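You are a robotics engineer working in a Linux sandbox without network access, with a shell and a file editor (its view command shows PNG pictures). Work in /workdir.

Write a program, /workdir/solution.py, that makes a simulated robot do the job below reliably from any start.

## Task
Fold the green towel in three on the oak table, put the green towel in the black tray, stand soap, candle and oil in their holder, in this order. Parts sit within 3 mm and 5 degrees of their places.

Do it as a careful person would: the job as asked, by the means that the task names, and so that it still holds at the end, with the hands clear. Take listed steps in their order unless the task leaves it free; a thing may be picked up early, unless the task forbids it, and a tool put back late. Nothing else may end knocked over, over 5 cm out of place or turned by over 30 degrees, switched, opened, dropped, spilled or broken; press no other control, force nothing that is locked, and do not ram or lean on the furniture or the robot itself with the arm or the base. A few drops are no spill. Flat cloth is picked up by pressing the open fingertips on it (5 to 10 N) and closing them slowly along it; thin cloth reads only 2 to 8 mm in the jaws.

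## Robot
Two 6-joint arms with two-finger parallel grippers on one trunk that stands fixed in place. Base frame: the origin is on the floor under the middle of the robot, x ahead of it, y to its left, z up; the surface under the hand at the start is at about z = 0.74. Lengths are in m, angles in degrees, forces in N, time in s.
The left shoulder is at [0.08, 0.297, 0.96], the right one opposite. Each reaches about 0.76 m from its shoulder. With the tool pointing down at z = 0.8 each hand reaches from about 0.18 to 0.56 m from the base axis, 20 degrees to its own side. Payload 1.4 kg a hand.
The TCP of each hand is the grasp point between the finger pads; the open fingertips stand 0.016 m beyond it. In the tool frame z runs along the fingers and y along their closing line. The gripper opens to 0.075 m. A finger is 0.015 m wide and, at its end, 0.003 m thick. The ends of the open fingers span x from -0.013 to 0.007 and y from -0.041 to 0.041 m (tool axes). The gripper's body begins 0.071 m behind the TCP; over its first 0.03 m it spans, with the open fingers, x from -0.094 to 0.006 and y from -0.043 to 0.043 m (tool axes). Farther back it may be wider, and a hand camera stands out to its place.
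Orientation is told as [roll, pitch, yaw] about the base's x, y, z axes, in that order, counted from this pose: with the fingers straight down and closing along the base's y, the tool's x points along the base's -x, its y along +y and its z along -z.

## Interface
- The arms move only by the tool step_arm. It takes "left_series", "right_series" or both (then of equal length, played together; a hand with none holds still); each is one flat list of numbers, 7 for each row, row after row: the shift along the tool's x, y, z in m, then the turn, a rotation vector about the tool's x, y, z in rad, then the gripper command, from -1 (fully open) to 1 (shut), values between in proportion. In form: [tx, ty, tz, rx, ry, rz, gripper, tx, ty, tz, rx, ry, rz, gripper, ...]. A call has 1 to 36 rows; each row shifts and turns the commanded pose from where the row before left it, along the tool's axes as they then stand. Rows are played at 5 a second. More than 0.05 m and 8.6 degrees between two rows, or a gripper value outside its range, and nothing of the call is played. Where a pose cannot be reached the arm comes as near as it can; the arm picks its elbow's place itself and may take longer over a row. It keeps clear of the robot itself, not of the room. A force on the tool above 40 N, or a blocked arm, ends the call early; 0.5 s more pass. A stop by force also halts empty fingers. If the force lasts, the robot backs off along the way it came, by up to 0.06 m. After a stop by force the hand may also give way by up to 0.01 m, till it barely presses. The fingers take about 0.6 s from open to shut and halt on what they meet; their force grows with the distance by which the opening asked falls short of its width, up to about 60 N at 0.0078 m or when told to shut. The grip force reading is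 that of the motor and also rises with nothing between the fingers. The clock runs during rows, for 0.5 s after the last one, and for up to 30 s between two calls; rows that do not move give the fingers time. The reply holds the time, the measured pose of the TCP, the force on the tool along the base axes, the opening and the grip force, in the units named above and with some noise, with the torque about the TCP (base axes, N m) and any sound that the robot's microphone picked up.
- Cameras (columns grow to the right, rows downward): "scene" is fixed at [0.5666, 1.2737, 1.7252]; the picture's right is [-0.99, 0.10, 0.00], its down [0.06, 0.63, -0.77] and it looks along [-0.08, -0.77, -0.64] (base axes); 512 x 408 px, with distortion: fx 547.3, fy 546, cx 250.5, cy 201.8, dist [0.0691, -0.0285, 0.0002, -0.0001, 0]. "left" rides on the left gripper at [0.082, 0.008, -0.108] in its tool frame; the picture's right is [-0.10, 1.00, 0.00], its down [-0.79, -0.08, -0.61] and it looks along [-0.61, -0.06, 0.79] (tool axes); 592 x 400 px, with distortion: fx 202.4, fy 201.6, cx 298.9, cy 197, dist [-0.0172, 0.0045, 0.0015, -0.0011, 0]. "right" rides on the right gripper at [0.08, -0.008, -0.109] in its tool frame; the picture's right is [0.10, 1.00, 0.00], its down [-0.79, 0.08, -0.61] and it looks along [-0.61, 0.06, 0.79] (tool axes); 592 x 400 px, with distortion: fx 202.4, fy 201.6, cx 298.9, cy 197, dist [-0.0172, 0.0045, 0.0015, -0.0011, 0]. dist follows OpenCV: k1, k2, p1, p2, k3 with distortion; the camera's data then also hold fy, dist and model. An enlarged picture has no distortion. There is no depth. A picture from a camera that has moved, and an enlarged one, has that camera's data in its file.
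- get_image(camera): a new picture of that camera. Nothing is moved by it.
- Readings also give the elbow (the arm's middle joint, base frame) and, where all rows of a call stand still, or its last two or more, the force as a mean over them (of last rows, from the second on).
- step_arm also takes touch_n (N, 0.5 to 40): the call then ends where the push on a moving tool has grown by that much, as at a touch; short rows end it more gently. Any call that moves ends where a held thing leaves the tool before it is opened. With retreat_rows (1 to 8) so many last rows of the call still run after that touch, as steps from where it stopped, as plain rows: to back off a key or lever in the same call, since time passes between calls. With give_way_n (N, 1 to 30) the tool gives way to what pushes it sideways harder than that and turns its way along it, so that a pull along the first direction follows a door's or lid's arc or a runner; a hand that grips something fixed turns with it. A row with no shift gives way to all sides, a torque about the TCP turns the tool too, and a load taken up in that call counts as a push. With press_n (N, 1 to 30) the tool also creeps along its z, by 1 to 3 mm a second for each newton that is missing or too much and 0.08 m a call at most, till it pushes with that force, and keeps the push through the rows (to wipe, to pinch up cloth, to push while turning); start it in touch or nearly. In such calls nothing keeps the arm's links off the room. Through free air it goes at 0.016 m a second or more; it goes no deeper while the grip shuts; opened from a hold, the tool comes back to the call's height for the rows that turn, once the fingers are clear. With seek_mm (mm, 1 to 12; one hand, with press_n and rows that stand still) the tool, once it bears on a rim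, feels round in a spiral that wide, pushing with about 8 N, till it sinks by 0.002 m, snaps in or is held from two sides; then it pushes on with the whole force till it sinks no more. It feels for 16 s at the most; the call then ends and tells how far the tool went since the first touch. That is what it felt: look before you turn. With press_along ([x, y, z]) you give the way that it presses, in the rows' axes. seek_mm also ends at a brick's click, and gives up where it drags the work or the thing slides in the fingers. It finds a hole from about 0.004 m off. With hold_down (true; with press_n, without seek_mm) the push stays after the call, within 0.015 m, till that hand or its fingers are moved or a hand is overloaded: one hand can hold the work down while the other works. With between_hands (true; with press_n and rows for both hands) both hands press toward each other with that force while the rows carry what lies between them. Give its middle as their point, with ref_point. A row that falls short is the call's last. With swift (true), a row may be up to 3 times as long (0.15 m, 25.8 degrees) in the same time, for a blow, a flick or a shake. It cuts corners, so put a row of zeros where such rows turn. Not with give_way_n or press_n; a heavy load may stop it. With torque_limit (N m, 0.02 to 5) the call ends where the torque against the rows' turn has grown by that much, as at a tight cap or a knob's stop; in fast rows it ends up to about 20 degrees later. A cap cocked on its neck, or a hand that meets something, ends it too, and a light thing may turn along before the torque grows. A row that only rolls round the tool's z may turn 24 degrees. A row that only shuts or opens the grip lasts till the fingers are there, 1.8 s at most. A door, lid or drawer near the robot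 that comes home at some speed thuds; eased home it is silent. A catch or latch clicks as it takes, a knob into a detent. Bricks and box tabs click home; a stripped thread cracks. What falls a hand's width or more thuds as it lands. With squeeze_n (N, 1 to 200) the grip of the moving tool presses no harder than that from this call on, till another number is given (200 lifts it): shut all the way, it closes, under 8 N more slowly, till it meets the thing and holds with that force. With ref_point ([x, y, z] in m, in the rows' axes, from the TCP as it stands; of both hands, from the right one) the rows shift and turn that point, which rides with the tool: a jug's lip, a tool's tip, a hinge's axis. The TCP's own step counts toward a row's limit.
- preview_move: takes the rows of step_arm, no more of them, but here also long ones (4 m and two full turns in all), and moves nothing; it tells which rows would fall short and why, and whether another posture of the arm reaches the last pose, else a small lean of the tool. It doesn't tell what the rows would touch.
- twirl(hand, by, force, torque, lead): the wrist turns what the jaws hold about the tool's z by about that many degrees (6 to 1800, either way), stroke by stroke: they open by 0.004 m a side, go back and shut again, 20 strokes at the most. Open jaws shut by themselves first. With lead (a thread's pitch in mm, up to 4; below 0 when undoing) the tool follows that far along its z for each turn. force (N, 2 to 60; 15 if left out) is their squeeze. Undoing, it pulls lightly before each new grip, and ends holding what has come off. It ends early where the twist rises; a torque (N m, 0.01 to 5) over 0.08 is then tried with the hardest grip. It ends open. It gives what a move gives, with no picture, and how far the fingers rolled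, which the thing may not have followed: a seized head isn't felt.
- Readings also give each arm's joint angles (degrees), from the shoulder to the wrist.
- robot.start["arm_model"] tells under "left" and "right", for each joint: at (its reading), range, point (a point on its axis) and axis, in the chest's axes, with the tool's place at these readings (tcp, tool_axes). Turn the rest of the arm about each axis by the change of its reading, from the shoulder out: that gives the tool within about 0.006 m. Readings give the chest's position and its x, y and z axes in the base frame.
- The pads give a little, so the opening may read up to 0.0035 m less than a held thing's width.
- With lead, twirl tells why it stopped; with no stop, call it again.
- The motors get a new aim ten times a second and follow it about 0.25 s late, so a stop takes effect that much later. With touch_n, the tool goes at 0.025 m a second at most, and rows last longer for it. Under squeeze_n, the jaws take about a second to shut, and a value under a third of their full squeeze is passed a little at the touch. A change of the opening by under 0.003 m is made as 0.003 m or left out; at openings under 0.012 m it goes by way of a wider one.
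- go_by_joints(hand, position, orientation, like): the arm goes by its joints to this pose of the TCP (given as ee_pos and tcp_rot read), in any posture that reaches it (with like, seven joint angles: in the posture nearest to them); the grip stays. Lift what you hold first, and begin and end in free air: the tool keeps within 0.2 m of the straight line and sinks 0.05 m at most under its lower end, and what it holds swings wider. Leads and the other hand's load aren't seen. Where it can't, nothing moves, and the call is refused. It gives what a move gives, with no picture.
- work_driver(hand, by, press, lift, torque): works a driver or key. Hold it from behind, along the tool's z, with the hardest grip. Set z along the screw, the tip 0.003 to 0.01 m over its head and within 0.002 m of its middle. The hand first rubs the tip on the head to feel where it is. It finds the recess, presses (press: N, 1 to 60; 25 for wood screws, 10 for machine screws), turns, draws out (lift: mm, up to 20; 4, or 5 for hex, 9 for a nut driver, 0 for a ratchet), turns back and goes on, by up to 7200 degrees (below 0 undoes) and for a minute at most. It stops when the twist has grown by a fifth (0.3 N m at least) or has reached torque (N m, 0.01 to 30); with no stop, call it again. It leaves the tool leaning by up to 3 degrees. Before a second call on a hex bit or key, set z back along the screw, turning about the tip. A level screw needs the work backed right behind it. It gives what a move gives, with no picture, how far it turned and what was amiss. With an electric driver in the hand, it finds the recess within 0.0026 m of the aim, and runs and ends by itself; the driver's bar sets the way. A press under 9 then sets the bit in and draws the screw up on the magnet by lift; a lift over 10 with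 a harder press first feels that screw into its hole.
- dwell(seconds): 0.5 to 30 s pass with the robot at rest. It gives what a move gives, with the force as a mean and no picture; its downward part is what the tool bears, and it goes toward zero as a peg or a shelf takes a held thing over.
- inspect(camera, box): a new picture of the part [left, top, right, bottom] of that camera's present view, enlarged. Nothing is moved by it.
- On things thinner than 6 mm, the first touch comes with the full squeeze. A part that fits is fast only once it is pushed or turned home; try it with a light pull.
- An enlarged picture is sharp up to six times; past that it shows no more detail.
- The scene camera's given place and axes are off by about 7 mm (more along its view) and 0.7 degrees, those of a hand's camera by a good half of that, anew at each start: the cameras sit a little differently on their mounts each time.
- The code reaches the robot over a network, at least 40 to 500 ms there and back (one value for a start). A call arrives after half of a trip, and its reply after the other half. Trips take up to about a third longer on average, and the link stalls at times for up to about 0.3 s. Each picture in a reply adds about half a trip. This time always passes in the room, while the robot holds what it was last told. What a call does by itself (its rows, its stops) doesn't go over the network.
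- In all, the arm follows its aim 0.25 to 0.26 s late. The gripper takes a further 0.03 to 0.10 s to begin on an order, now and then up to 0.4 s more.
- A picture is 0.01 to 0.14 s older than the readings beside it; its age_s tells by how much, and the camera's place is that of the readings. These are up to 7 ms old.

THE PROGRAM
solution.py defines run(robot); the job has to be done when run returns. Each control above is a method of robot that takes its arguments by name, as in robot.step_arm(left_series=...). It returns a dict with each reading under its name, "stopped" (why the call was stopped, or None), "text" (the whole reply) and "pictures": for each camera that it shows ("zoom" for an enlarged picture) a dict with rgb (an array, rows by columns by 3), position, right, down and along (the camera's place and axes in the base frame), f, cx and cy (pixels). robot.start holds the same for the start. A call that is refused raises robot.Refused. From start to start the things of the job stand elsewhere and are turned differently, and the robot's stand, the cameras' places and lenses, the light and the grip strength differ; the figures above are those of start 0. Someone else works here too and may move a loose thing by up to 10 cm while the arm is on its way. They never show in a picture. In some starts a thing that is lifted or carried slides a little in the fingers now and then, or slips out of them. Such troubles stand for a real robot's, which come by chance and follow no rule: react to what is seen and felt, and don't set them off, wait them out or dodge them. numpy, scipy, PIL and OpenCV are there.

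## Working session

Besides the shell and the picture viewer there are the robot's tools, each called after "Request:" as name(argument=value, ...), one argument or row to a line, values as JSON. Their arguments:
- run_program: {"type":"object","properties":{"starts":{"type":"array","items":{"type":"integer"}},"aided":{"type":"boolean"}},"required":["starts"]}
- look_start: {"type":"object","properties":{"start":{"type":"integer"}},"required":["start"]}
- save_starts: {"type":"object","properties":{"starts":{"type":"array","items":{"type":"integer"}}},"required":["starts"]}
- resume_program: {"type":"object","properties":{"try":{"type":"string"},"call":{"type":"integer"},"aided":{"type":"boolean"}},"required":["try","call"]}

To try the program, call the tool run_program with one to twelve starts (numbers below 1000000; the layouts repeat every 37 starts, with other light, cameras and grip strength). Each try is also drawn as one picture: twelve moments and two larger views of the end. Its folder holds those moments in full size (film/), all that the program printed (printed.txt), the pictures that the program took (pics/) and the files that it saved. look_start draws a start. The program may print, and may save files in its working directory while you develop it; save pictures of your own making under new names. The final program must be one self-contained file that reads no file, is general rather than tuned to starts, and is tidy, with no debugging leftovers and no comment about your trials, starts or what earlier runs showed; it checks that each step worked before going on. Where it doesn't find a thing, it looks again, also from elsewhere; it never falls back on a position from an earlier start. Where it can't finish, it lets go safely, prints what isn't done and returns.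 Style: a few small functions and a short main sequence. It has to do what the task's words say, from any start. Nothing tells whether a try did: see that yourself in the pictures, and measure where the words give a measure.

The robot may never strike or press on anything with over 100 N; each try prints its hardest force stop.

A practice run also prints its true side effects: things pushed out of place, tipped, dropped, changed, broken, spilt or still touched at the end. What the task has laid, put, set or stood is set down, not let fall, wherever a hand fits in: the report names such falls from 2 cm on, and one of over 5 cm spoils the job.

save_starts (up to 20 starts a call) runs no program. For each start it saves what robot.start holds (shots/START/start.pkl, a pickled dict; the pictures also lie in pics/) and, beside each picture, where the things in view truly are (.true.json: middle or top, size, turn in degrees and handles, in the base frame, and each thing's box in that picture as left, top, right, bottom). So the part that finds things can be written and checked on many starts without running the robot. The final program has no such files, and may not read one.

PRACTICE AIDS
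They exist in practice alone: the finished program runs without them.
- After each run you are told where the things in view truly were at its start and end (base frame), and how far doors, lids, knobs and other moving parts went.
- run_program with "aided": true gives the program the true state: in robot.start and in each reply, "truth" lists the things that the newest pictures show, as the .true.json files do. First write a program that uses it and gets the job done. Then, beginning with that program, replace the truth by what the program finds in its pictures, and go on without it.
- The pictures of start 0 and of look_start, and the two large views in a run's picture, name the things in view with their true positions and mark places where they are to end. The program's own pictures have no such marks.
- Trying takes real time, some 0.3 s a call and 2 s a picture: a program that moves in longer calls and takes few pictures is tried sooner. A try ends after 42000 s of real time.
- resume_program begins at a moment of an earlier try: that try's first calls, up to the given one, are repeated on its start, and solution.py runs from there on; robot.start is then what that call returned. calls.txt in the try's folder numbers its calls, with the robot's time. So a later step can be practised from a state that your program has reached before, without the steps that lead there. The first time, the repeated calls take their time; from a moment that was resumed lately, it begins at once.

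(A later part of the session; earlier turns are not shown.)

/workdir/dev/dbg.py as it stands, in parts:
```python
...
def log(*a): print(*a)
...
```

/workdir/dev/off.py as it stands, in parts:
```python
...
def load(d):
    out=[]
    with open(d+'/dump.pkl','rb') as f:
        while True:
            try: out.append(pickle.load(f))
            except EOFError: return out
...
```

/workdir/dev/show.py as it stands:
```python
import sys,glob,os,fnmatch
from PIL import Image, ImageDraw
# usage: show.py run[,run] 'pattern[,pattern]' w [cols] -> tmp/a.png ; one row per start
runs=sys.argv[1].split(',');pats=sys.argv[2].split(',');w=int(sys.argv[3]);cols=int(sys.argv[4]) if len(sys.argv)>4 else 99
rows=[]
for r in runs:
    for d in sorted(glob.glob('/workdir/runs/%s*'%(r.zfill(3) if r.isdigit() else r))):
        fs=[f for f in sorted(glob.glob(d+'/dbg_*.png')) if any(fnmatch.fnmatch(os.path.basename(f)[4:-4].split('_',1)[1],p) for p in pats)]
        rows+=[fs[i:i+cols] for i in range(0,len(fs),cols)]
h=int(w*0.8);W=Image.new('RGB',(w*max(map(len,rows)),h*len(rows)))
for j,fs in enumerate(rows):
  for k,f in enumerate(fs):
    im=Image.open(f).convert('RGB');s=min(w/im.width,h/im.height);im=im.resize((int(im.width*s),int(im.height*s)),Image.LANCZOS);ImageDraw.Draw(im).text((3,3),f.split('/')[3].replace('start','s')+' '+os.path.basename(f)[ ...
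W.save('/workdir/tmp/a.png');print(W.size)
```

```bash
cd /workdir && cat > dev/lg.sh <<'E'
#!/bin/bash
# lg.sh run [start] [from] [to]: compact log
cd /workdir; for d in runs/$(printf %03d $1)_start${2:-*}; do echo "=== $d"; sed -n "/${3:-STATE cal}/,/${4:-NEVER}/p" $d/log.txt | sed -E 's/^  (#[0-9]+) .*stopped in (row [0-9]+) \(([a-z]+) hand\): (.{0,28}).*/STOP \1 \2 \3 \4/' | grep -E -v "^  #|^    |^Traceback|^STATE|${X:-NEVER}" | cut -c1-170 | tr '\n' ';' | sed -E 's/TOWEL None/T/g; s/array|np.float64//g; s/, / /g; s/([^0-9])0\./\1./g; s/  */ /g; s/\[ /[/g; s/ \]/]/g'; echo; done
E
X='^lowest|^toward|TOWEL None|^lane' dev/lg.sh 17 '*' 'STATE cal' 'STATE items'; grep MODE runs/017_*/log.txt | tr '\n' ' '; python dev/show.py 17_start16,017_start16,017_start28 'flaps,close,pinch,hang2,laid,fold1,fold2,folded' 260 7
```

```text
=== runs/017_start12
close [([.004 -.002])];PINCH ok 0 3.9;SPAN .544 .0333;SPAN .538 .0033;tips [([.03 -.02] .16) ([-.15 -.43] .25) ([-.13 -.46] .28) ([-.2 -.18] .31)];close [([.03 .006])];FAILED towel the left hand did not get where it was sent ['towel' 'fold_first' 'pinch_edge' 'pinch_tip' 'pinch' 'move'];TOWEL fail [[.532 .107 .766] [.292 -.049 .746] [.484 -.447 .76] [.34 -.29 .745]] .5 .79;
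=== runs/017_start16
close [([-.012 -.002])];PINCH ok 0 2.3;SPAN .533 .0031;tips [([-.01 .02] .3) ([-.23 -.37] .3) ([-.18 -.14] .32) ([-.05 -.01] .39)];close [([-.002 .002])];PINCH ok 0 4.7;close [([-.002 .002])];STOP #101 row 5 right the held thing left the tool;PINCH miss 0;close [([-.002 .002])];PINCH ok 1 5.5;tauten .231:1.0 .238:.1 .244:2.3 .247:3.3 .251:4.2;TOWEL hang2 [[.294 -.129 .822] [.266 .157 .837] [.241 .139 1.258] [.237 -.142 1.269]] .09 1.295;TOWEL laid [[.251 -.143 .747] [.272 .151 .743] [.56 .138 .897] [.568 -.147 .904]] .71 .905;near .011486625787257787;far .3181125130941776;close [([. .])];PINCH miss 0;close [([-.006 .002])];PINCH ok 1 5.5;close [([-.006 .032])];PINCH ok 0 4.7;TOWEL folded [[.569 -.145 .786] [.566 .126 .778] [.487 .134 .769] [.472 -.149 .767]] .29 .786;
=== runs/017_start19
close [];FAILED towel a corner of the towel is not where it was ['towel' 'lift_heap' 'pinch_tip'];TOWEL fail [[.432 .103 .744] [.534 .098 .743] [.671 -.041 .743] [.542 .093 .761]] .18 .826;
=== runs/017_start24
close [([-.006 .])];PINCH ok 0 4.5;SPAN .553 .0037;tips [([.08 -.06] .15) ([-.18 -.42] .27) ([-.16 -.2] .33)];close [([. .002])];STOP #96 row 10 left the held thing left the tool;PINCH ok 0 6.5;FAILED towel the right hand did not get where it was sent ['towel' 'fold_first' 'pinch_edge' 'pinch_tip' 'travel' 'move'];TOWEL fail [[.432 -.452 .763] [.312 -.255 .751] [.579 .097 .773] [.334 -.028 .755]] .47 .787; File "solution.py" line 1485 in run; File "solution.py" line 1549 in experiment; File "solution.py" line 879 in survey; File "solution.py" line 836 in park; File "solution.py" line 830 in travel; File "solution.py" line 482 in move;<run_path>.Failed: the left hand did not get where it was sent;
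=== runs/017_start26
close [([-.004 .004])];PINCH ok 0 7.7;SPAN .534 .0037;tips [([.06 .0] .19) ([-.17 -.14] .35) ([-.17 -.43] .39)];close [([.006 .004])];PINCH miss 0;close [];FAILED towel a corner of the towel is not where it was ['towel' 'fold_first' 'pinch_edge' 'pinch_tip'];TOWEL fail [[.489 -.422 .755] [.355 -.245 .753] [.563 .142 .751] [.32 .002 .755]] .57 .777;
=== runs/017_start28
close [([-.01 .004])];PINCH ok 0 4.4;SPAN .524 .0;SPAN .509 .0;SPAN .493 .0047;tips [([.1 -.06] .3) ([-.14 -.18] .32) ([-.2 -.4] .36)];close [([.008 -.004])];PINCH ok 0 3.9;close [([.012 .012])];STOP #133 row 5 right the held thing left the tool;PINCH miss 0;close [([-.002 .008])];STOP #139 row 5 right the held thing left the tool;PINCH miss 1;close [([. .008])];PINCH ok 2 5.5;tauten .219:3.1 .222:4.4 .225:5.9 .234:3.1 .237:4.5 .239:8.0;TOWEL hang2 [[.292 -.24 .857] [.278 .048 .815] [.268 .085 1.27] [.256 -.173 1.256]] .07 1.295;TOWEL laid [[.309 -.243 .743] [.249 .048 .744] [.586 .079 .888] [.573 -.19 .884]] .69 .901;near .029068876027310536;far .3255639367667693;close [([. .])];PINCH miss 0;close [([-.002 .004])];PINCH ok 1 4.9;close [([-.016 .022])];PINCH ok 0 4.7;TOWEL folded [[.584 -.147 .776] [.511 .119 .78] [.442 .113 .774] [.515 -.136 .757]] .31 .78;
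runs/017_start12/log.txt:MODE 1 runs/017_start16/log.txt:MODE 0 runs/017_start19/log.txt:MODE 0 runs/017_start24/log.txt:MODE 1 runs/017_start26/log.txt:MODE 1 runs/017_start28/log.txt:MODE 0 (1820, 1248)
```

View /workdir/tmp/a.png

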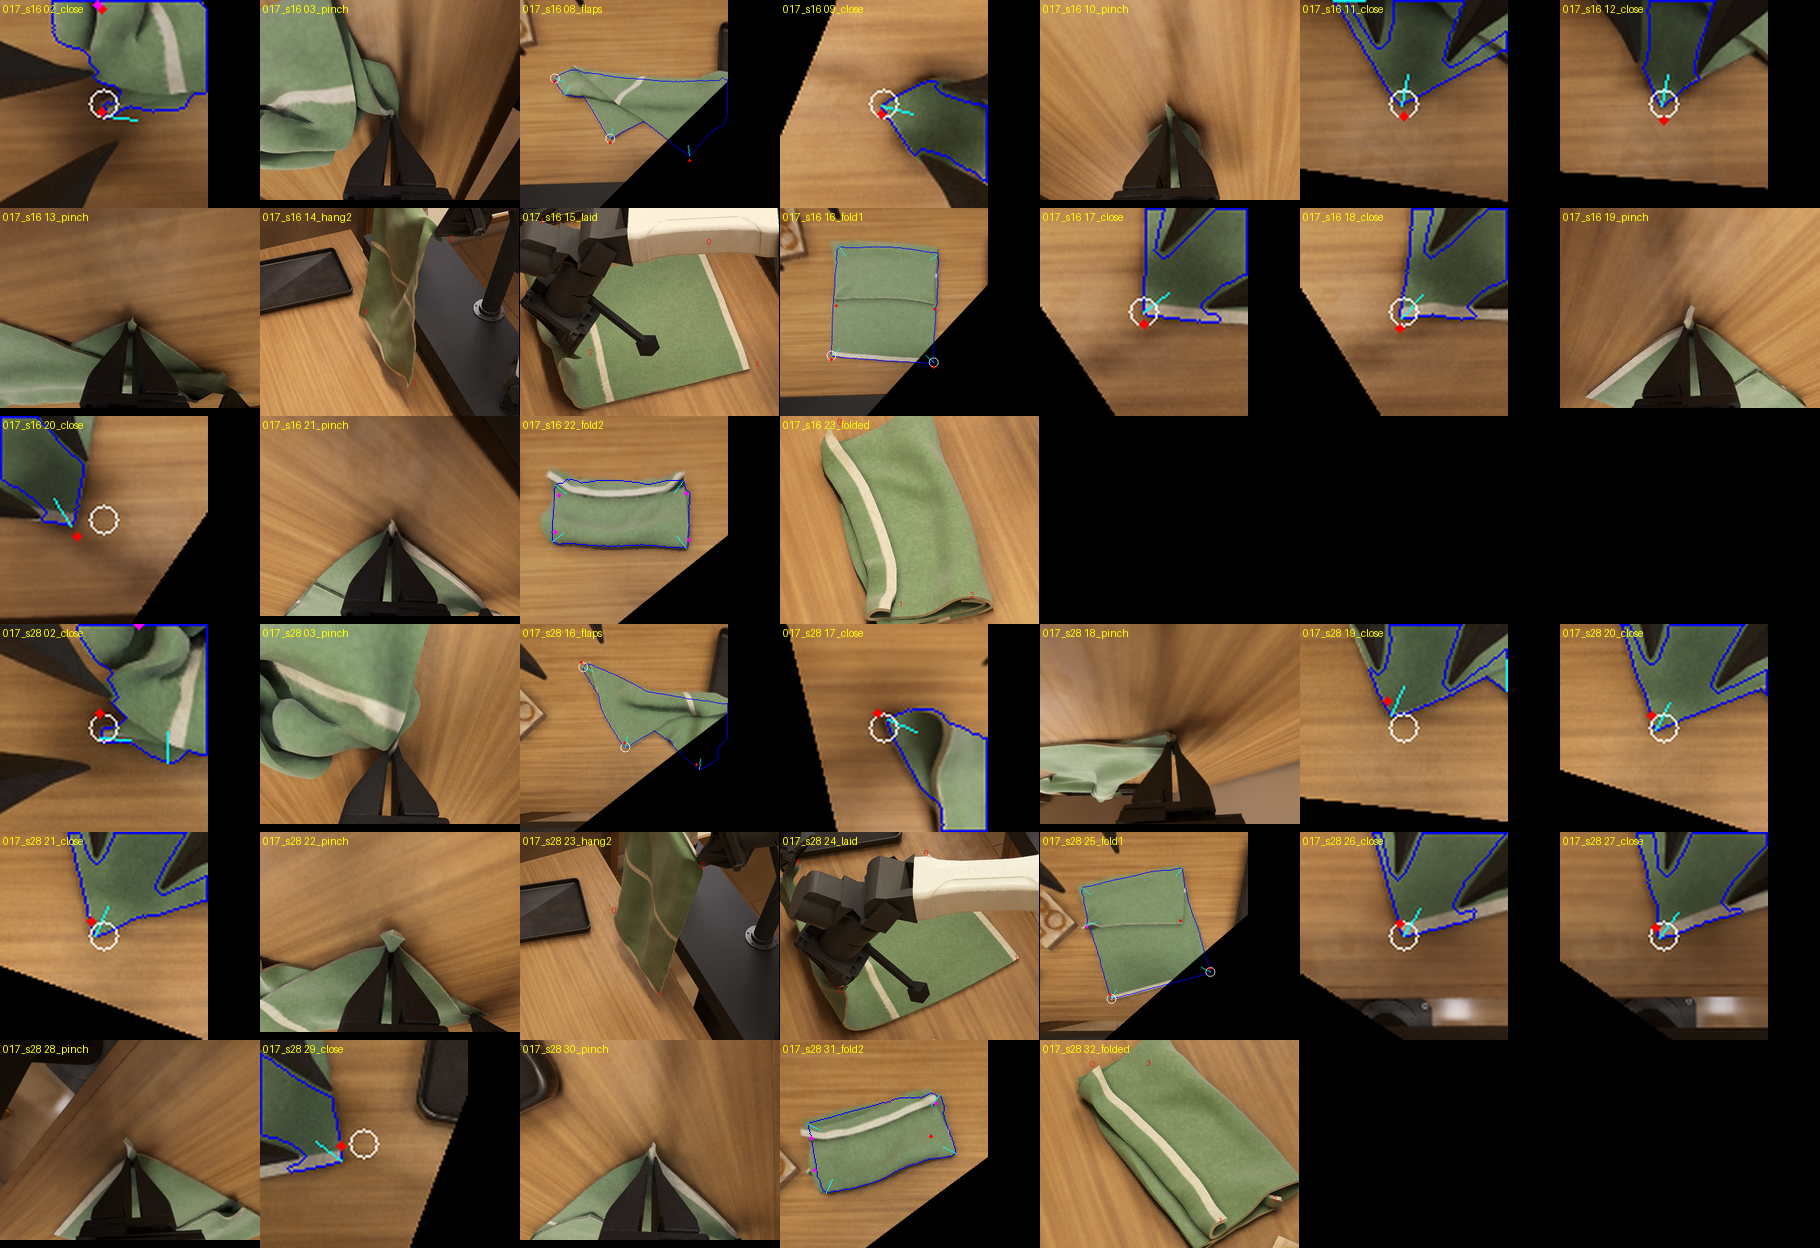

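```bash
cd /workdir && dev/lg.sh 17 '*' 'STATE items'; python dev/show.py 017_start16,017_start19,017_start26 'pick,held,seat,placed' 300 6
```

```text
=== runs/017_start12
PLAN soap left tilt 0 .06 .63 .98;pick soap 1.0 [.2 .5] [-10.2 .7 . -.1];seat .32 .78 slid [-4.1 4.4 -8.1] [-15.1 .4 -8.8] holder [.3 -.7] err [-8.5 .7 19.3 9.4] [-9.1 1.3 . .5];seat .44 .61 slid [-3.4 5.4 -8.] [-15.1 2.1 5.2] holder [1.3 -.8] err [-8.6 -.4 8.4 1.2] [-9.8 .5 . .7];aim [.6 -. 18.7];low [.5 -.3 14.1];seek [5.3 -4.1 9.9];TRUE ('soap' ([-.6 .4]) (.016) (.0));PLAN candle left tilt 10 .046 .51 .91;pick candle 1.0 [-. 1.] [-9.4 1.7 .5 -.];seat .58 .53 slid [-.3 -.1 1.5] [-. . .1] holder [.7 .9] err [-10.2 -.4 -.3 -.] [-10.1 1.4 . .4];seat .55 .34 slid [-.1 .1 .1] [.6 .9 .2] holder [.1 .6] err [-11. .9 -.1 -.] [-10. 2. . .2];aim [-.5 -.4 17.8];low [. -.3 8.5];seek [-.5 -3.4 .2];TRUE ('candle' ([.3 .1]) (.0155) (74.0));PLAN oil left tilt 0 .033 .33 .55;pick oil .74 [-. .5] [-10.9 1. . -.];seat .44 .43 slid [.7 .9 .9] [-2.4 .8 -.] holder [.4 1.1] err [-11.1 1.6 .4 -.] [-9.7 3.1 . .4];seat .44 .41 slid [-.4 -.3 -.2] [.8 -.2 -.] holder [-.3 -.1] err [-10.8 2.2 .6 -.] [-10. 3. . .3];aim [-.1 .2 18.1];low [.2 -.6 9.6];seek [-1.3 2.1 .9];TRUE ('oil' ([-.7 .4]) (.016) (19.0));
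=== runs/017_start16
PLAN soap left tilt 25 .018 .9 1.03;pick soap 1.0 [1.5 -.2] [10.9 .8 . .4];seat .34 .64 slid [-6.5 .1 4.1] [1.5 6.8 .2] holder [1.6 -.1] err [7.3 .9 3.2 -.1] [11. 1.2 . .2];seat .37 .54 slid [-4.8 .6 4.7] [-. .3 -1.2] holder [.4 .3] err [2.1 1.3 8.1 .5] [11.4 1.5 . .1];aim [3.6 .2 18.8];low [3.4 .3 18.3];seek [9.1 5.4 15.1];TRUE ('soap' ([6.9 -.1]) (.021) (1.0));PLAN candle left tilt 25 .046 .75 1.37;pick candle 1.0 [1.1 -.2] [10.1 1.1 .5 -.];seat .61 .42 slid [-1. . 1.2] [-.1 -.7 -.2] holder [-.2 .] err [9.6 .7 .4 -.] [11.2 1.5 . .1];seat .62 .42 slid [.1 .2 -.1] [.3 .4 -.2] holder [-.3 .1] err [9. .5 .8 -.] [10.9 1.6 . .1];aim [-.4 -.1 17.9];low [-1.2 -1. 7.7];seek [-.1 -4.1 1.4];TRUE ('candle' ([.7 -.3]) (.0155) (-22.0));PLAN oil left tilt 40 .033 1.54 1.45;pick oil .79 [-.3 1.] [9.6 2.7 . .];FAILED stand_in_holder the left hand did not get where it was sent ['stand_in_holder' 'pick' 'move'];
=== runs/017_start19
PLAN soap left tilt 0 .018 .19 .59;pick soap 1.0 [-1.1 -.9] [-10.7 -1.9 . -.3];seat .6 .66 slid [.4 -.3 -2.1] [-.1 2.1 .1] holder [.7 .7] err [-9.9 -.6 -1.8 .4] [-9.9 .8 . -.3];seat .48 .62 slid [-3.8 -.9 2.] [-.3 -3.4 .5] holder [.2 .1] err [-12.5 -.8 1.1 .2] [-9.6 .9 . -.3];aim [-.4 -.5 17.6];low [.3 -.6 10.];seek [-4.2 .7 5.2];TRUE ('soap' ([1.9 .4]) (.021) (1.0));PLAN candle left tilt 5 .046 .48 .93;pick candle 1.0 [-.1 -.6] [-10.5 -1.1 .5 .];seat .47 .61 slid [-.5 -3.3 -8.8] [2.6 -4.1 -.1] holder [-.2 -1.2] err [-10.1 -2.1 3.4 .] [-9.9 -.2 . -.5];seat .7 .63 slid [.3 2.1 -4.2] [-2.4 3.5 -.1] holder [-.3 -.3] err [-10.8 -1.9 -.9 .] [-10.2 -.6 . -.5];aim [.2 -.1 17.7];low [.3 -. 8.3];seek [-1.2 2.1 .1];STOP #125 row 1 left the force on the tool passed;TRUE ('candle' ([-.2 1.3]) (.0155) (-2.0));PLAN oil left tilt 5 .033 .46 .77;pick oil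 .89 [-3.6 -1.5] [-12.2 -1.5 . -.];seat .42 .24 slid [2.2 .8 -1.7] [. .9 -.] holder [1.4 1.6] err [-6.9 .6 -3.7 -.] [-8.8 1.1 . .1];seat .46 .21 slid [-1. -.3 1.5] [.4 1.2 -.] holder [.2 -.7] err [-9.6 -.9 -1.8 -.] [-8.5 .4 . -.];aim [.3 -. 18.7];low [.7 .3 10.];seek [-1.7 1.6 -1.7];TRUE ('oil' ([-.2 1.2]) (.016) (67.0));
=== runs/017_start24

=== runs/017_start26
PLAN soap left tilt 10 .018 .58 .67;pick soap 1.0 [.8 -2.7] [-9.4 2.3 . -.3];seat .42 .68 slid [-3.6 -.1 1.1] [2.2 3.1 -1.1] holder [-.2 -1.1] err [-10. 1.3 4.5 .5] [-8.5 2.4 . -.5];seat .35 .63 slid [-9. -2.9 14.6] [.2 1.1 -1.6] holder [-.2 1.4] err [-19.4 .7 19.3 1.9] [-8.7 3.8 . -.4];aim [-.4 -.5 17.];low [. .4 19.9];seek [. 1.7 15.2];TRUE ('soap' ([2.6 .3]) (.021) (-1.0));PLAN candle left tilt 10 .046 .51 .93;pick candle 1.0 [-.4 -.2] [-10.2 3.8 .5 -.];seat .59 .63 slid [-.6 -.7 -1.8] [.1 -. -.] holder [.1 -.4] err [-9.6 1. 1.2 -.] [-9.6 3.4 . -.5];seat .65 .63 slid [.2 .3 -4.4] [-.2 .6 -.1] holder [.2 1.] err [-9.3 2.4 1.9 -.] [-9.4 4.4 . -.4];aim [1.3 1. 20.];low [-.2 -.3 11.6];seek [-1.4 .9 1.9];TRUE ('candle' ([.1 1.3]) (.0155) (54.0));PLAN oil left tilt 20 .033 .52 .77;pick oil .9 [-.5 -1.8] [-11. 2.3 . -.];seat .46 .16 slid [3.3 .5 -1.3] [.4 -.6 -.] holder [-.2 -1.5] err [-5.4 2.8 -2.6 -.] [-8.6 2.9 . -.7];seat .45 .15 slid [-3.1 -.1 -4.8] [5.8 -1.7 .1] holder [.2 .7] err [-4.8 3.8 -6.4 -.] [-8.4 3.6 . -.7];aim [-.7 -.2 18.1];low [1.3 -.2 4.5];TRUE ('oil' ([-5.4 5.3]) (.018) (-37.0));
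=== runs/017_start28
PLAN soap left tilt 0 .018 .19 .55;pick soap 1.0 [-.3 .5] [-12.2 -.7 . -.5];seat .55 .7 slid [-. .4 -.2] [-.2 -.4 .2] holder [.7 -.5] err [-11.1 -1.5 -.7 .] [-11.7 -1.5 . .1];seat .56 .71 slid [-. -.2 .1] [-.2 .2 .4] holder [.1 -.7] err [-11.9 -2. -.2 -.4] [-11.6 -2.1 . .];aim [-.2 -.1 18.2];low [.2 .1 8.3];seek [-.7 -1.7 -.8];TRUE ('soap' ([.2 -.]) (.016) (.0));PLAN candle left tilt 0 .046 .46 .93;pick candle .07 [-1.8 .6] [43.2 -61.1 .5 -.];FAILED stand_in_holder the candle is not where it was ['stand_in_holder' 'pick'];
(1800, 2160)
```

View /workdir/tmp/a.png

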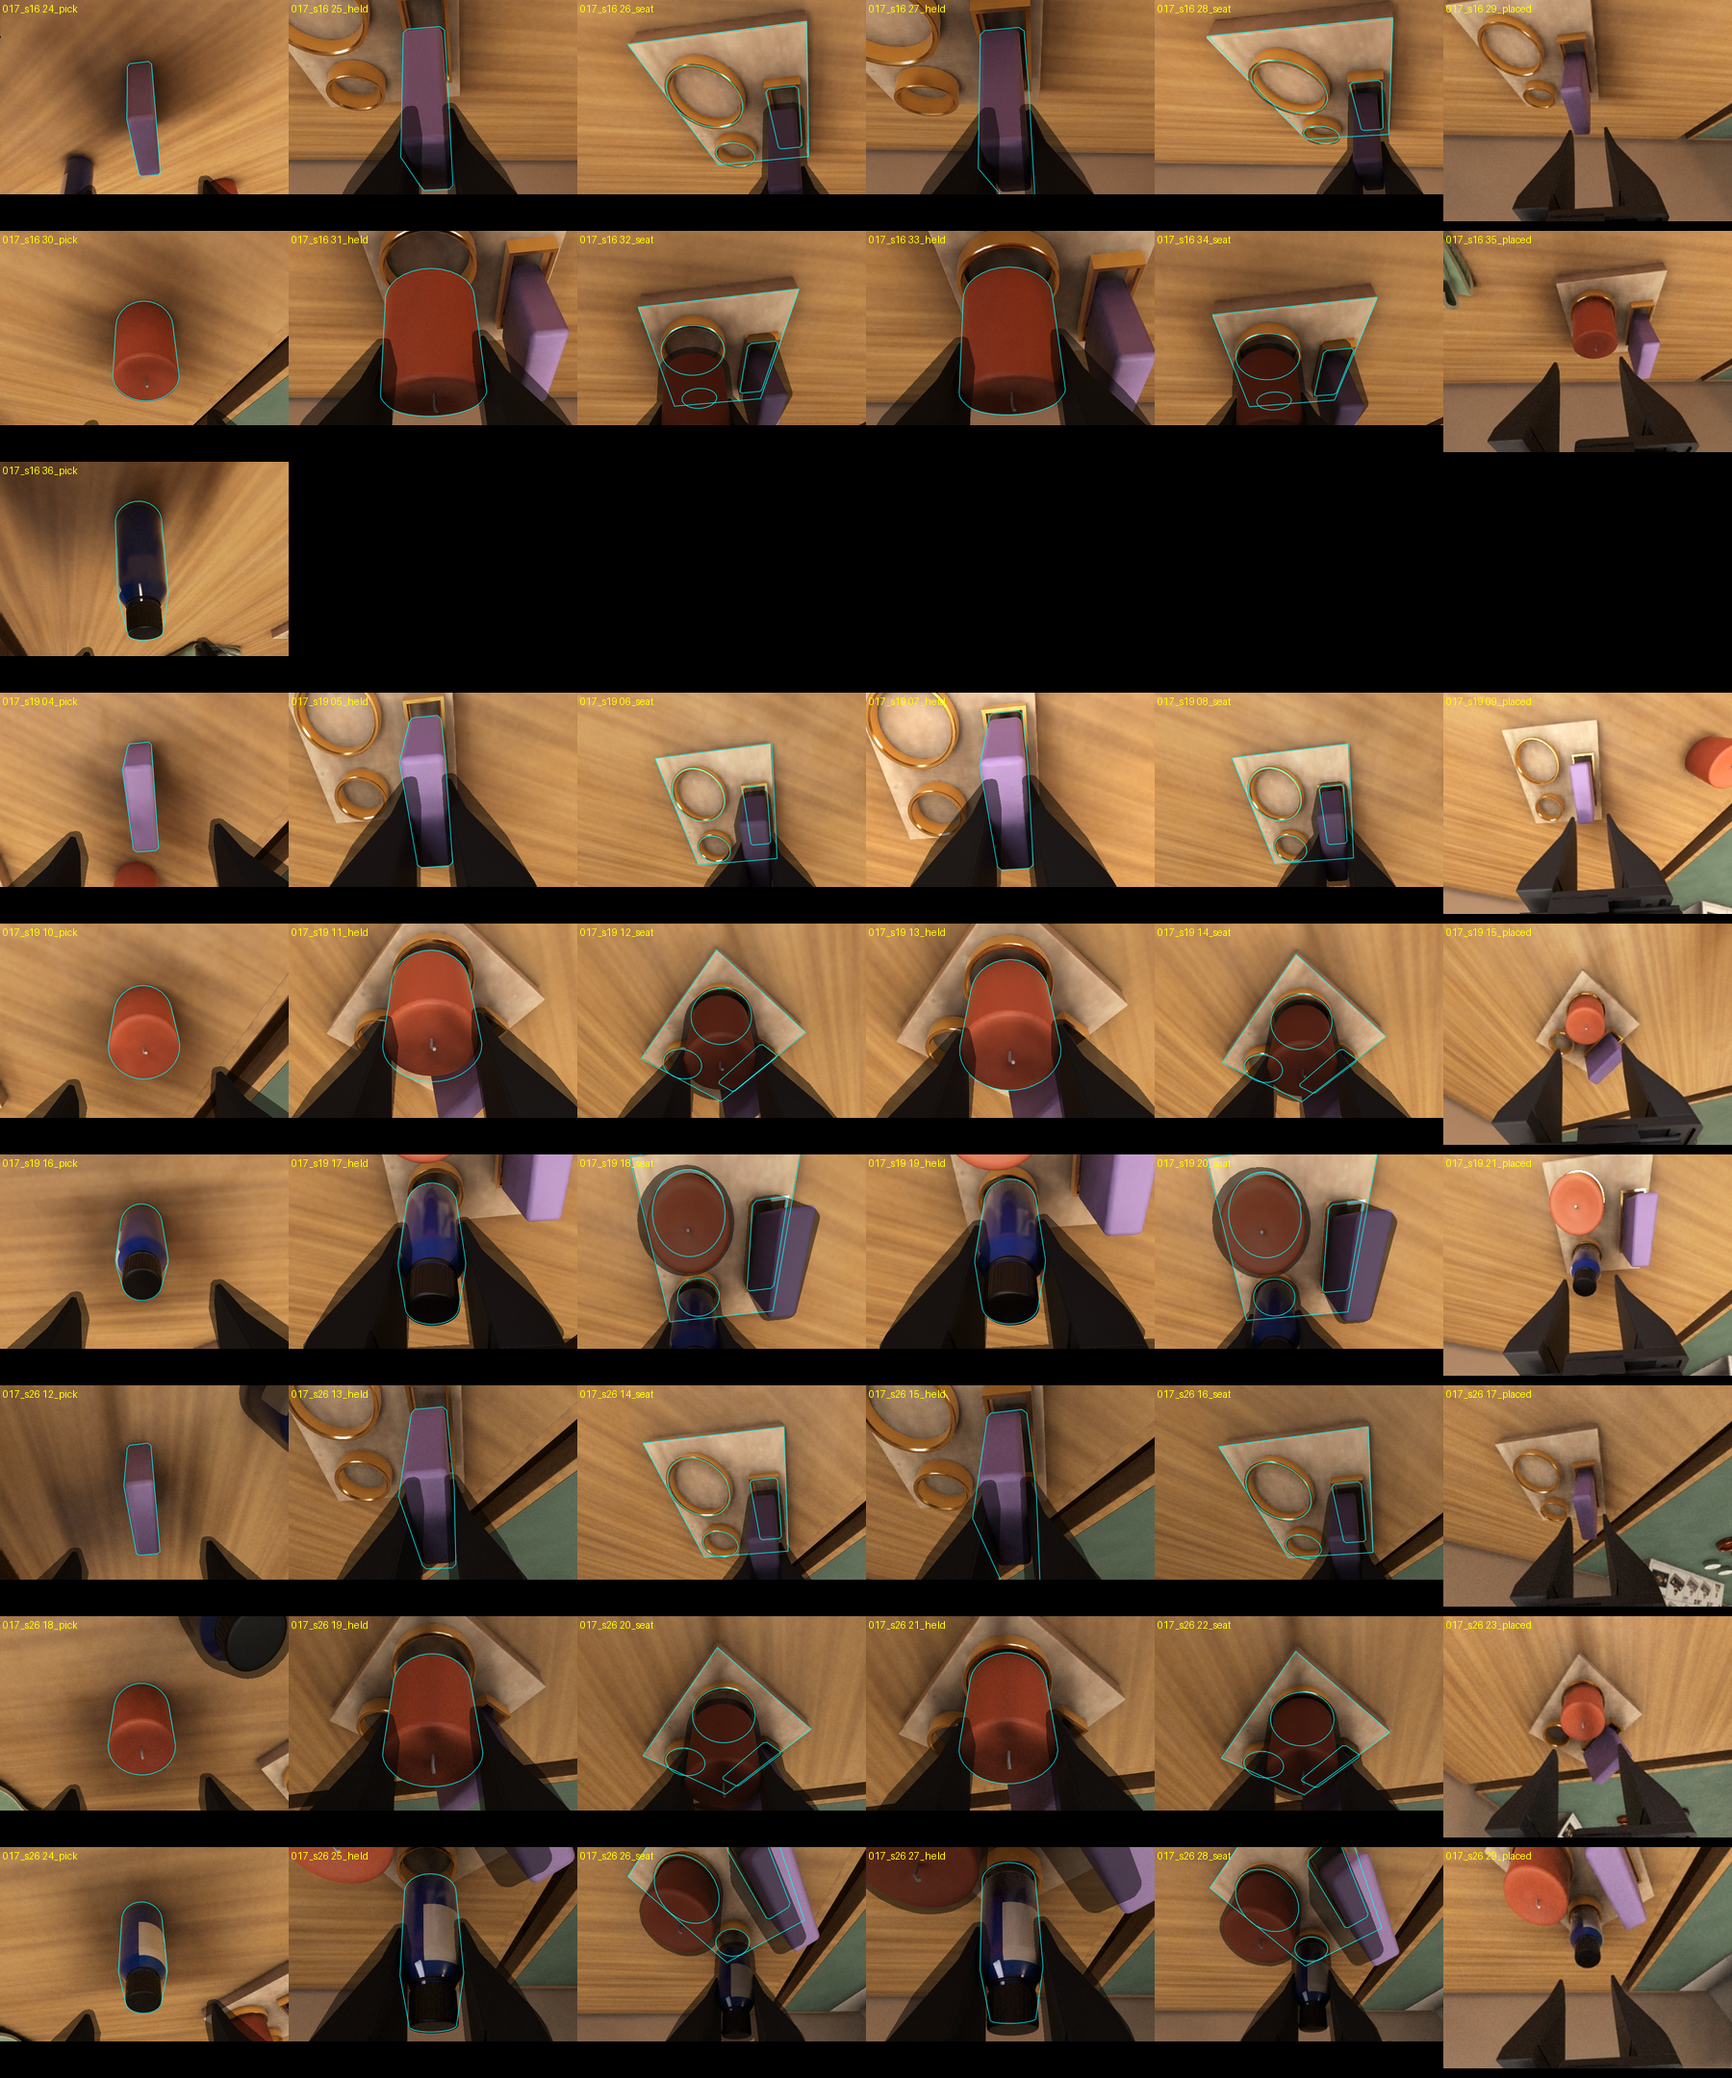

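```bash
cd /workdir && for r in 016_start16 017_start16 016_start19 017_start19 017_start28 012_start0 014_start12; do echo $r $(grep -E '^    (soap|holder|tray) ' runs/$r/log.txt | head -3| tr -s ' '); done; python - <<'E'
import pickle,numpy as np
np.set_printoptions(precision=4,suppress=True,linewidth=200)
for s in (16,19,28,12,26,24):
    d=pickle.load(open(f'/workdir/runs/017_start{s}/state_cal.pkl','rb')); st=d['start']
    print(s,st['chest position'] if 'chest position' in st else [k for k in st if 'chest' in k], d['errors'][0][16:19],d['errors'][1][16:19],d['errors'][2][:3])
E
```

```text
016_start16 tray [11.7 5. ] -0.3 holder [9.3 1.3] 0.1 soap [9.2 1.4] 0.2
017_start16 tray [12.6 5.6] -0.2 holder [9.4 1.4] 0.2 soap [9.4 1. ] 0.3
016_start19 tray [-9. 4.3] 0.6 holder [-10.7 -0.1] -0.3 soap [-9.8 -1.4] -0.2
017_start19 tray [-9.4 4.1] 0.6 holder [-10.5 0.1] -0.4 soap [-9.6 -1. ] -0.2
017_start28 tray [-10.6 2.5] 0.2 holder [-12.3 -1. ] 0.3 soap [-11.9 -1.1] -0.4
012_start0 tray [-5.2 49.7] 0.1 holder [-8. 25.4] -0.6 soap [-2.6 30. ] -0.4
014_start12 tray [-5.5 -1.4] 0.5 holder [-8.4 1.6] 0.4 soap [-9.3 -0.3] -0.2
16 [0.0002, -0.0, 0.96] [ 0.0009 -0.0009  0.0008] [-0.0011  0.0008 -0.0006] [-0.0021  0.0046  0.0061]
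19 [0.0, 0.0001, 0.9599] [0.0006 0.002  0.0011] [-0.0003 -0.0019 -0.0013] [ 0.0023 -0.0025  0.0022]
28 [0.0, -0.0, 0.9599] [ 0.0002  0.0011 -0.0012] [ 0.0001 -0.0012 -0.0015] [ 0.0035 -0.0009 -0.0052]
12 [-0.0001, -0.0, 0.96] [ 0.0008 -0.0009 -0.0011] [-0.0006  0.0008 -0.0021] [-0.0013 -0.0008  0.0092]
26 [0.0001, 0.0, 0.96] [ 0.      0.0019 -0.0028] [ 0.0001 -0.0016 -0.0008] [ 0.0011 -0.0014  0.0173]
24 [-0.0, 0.0, 0.9601] [ 0.0006 -0.0009 -0.0018] [-0.0006  0.0011 -0.0007] [ 0.0002 -0.0023  0.0054]
```

```bash
cd /workdir && for s in 16 28; do sed -n '/^near/,/STATE fold2/p' runs/017_start$s/log.txt | grep -E 'TOWEL|L[0-9]+ .* R[0-9]+ ' | cut -c1-150; done; python - <<'E'
from PIL import Image
import glob
fs=[]
for s in (16,28):
    d=f'/workdir/runs/017_start{s}'
    fs+=[glob.glob(d+'/dbg_*folded.png')[0]]
    import re
    n=[int(l.split()[-1]) for l in open(d+'/log.txt') if l.startswith('STATE fold2')][0]
    z=[f for f in sorted(glob.glob(d+'/pics/*right.png'))]; fs.append(z[-1])
W=Image.new('RGB',(1100,800))
for i,f in enumerate(fs): W.paste(Image.open(f).convert('RGB'),(510*(i%2),400*(i//2)))
W.save('/workdir/tmp/a.png')
E
```

```text
  #120 t=252/643 L10 [0.446 0.115 0.767] w4.7 F[-2 -4 -1] R10 [ 0.44  -0.149  0.771] w5.5 F[4 6 0]   
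  #121 t=258/671 L4 [0.441 0.132 0.77 ] w39.4 F[-2  0  0] R4 [ 0.434 -0.166  0.776] w40.6 F[-1  0  0]   
  #122 t=260/675 L3 [0.44  0.133 0.888] w39.4 F[ 0  0 -1] R3 [ 0.434 -0.166  0.894] w40.6 F[-4 -1 -1]   
  #123 t=264/677 L19 [0.03  0.546 1.03 ] w39.4 F[0 1 2] R19 [ 0.014 -0.52   1.026] w40.6 F[-1 -2  2]   
TOWEL None [[0.251, -0.143, 0.746], [0.272, 0.151, 0.743], [0.427, 0.138, 0.755], [0.418, -0.147, 0.751]] 0.67 0.76
  #147 t=322/859 L20 [0.566 0.088 0.77 ] w5.5 F[-9  3  4] R20 [ 0.543 -0.155  0.772] w4.3 F[6 3 4]   
  #148 t=329/896 L4 [0.569 0.09  0.77 ] w40.2 F[ 4 -2  4] R4 [ 0.546 -0.158  0.773] w40.2 F[4 1 4]   
  #149 t=331/903 L4 [0.568 0.09  0.891] w40.2 F[ 8 -5  1] R4 [ 0.547 -0.157  0.888] w40.6 F[-2 -1 -1]   
  #150 t=336/910 L22 [0.027 0.543 1.03 ] w40.2 F[0 2 0] R22 [ 0.015 -0.522  1.026] w40.6 F[-1 -3  2]   
TOWEL folded [[0.569, -0.145, 0.786], [0.566, 0.126, 0.778], [0.487, 0.134, 0.769], [0.472, -0.149, 0.767]] 0.29 0.786
  #159 t=288/872 L11 [0.487 0.064 0.772] w3.6 F[  5 -12   7] R11 [ 0.488 -0.174  0.767] w6.5 F[ 6 11  2]   
  #160 t=289/880 L4 [0.473 0.103 0.771] w40.3 F[ 2 -3  2] R4 [ 0.478 -0.207  0.77 ] w39.5 F[3 2 0]   
  #161 t=291/884 L4 [0.474 0.105 0.892] w40.3 F[-4  3 -2] R4 [ 0.478 -0.208  0.892] w39.5 F[ 0  1 -2]   
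  #162 t=296/886 L20 [0.011 0.551 1.035] w40.3 F[0 1 0] R20 [ 0.017 -0.556  1.032] w39.5 F[ 0 -3  3]   
TOWEL None [[0.315, -0.239, 0.743], [0.24, 0.047, 0.744], [0.435, 0.117, 0.767], [0.455, -0.156, 0.753]] 0.68 0.769
  #186 t=349/1051 L21 [0.539 0.088 0.778] w4.7 F[-9  2  4] R21 [ 0.599 -0.125  0.776] w4.4 F[-2  0  4]   
  #187 t=360/1111 L4 [0.54  0.09  0.774] w39.8 F[ 4 -3  3] R4 [ 0.605 -0.126  0.779] w39.5 F[0 0 4]   
  #188 t=362/1116 L4 [0.54  0.091 0.893] w39.8 F[ 8 -4  2] R4 [ 0.604 -0.127  0.902] w39.5 F[8 4 1]   
  #189 t=367/1121 L23 [0.013 0.553 1.034] w39.8 F[0 3 2] R23 [ 0.013 -0.554  1.03 ] w39.5 F[ 0 -2  2]   
TOWEL folded [[0.584, -0.147, 0.776], [0.511, 0.119, 0.78], [0.442, 0.113, 0.774], [0.515, -0.136, 0.757]] 0.31 0.78
```

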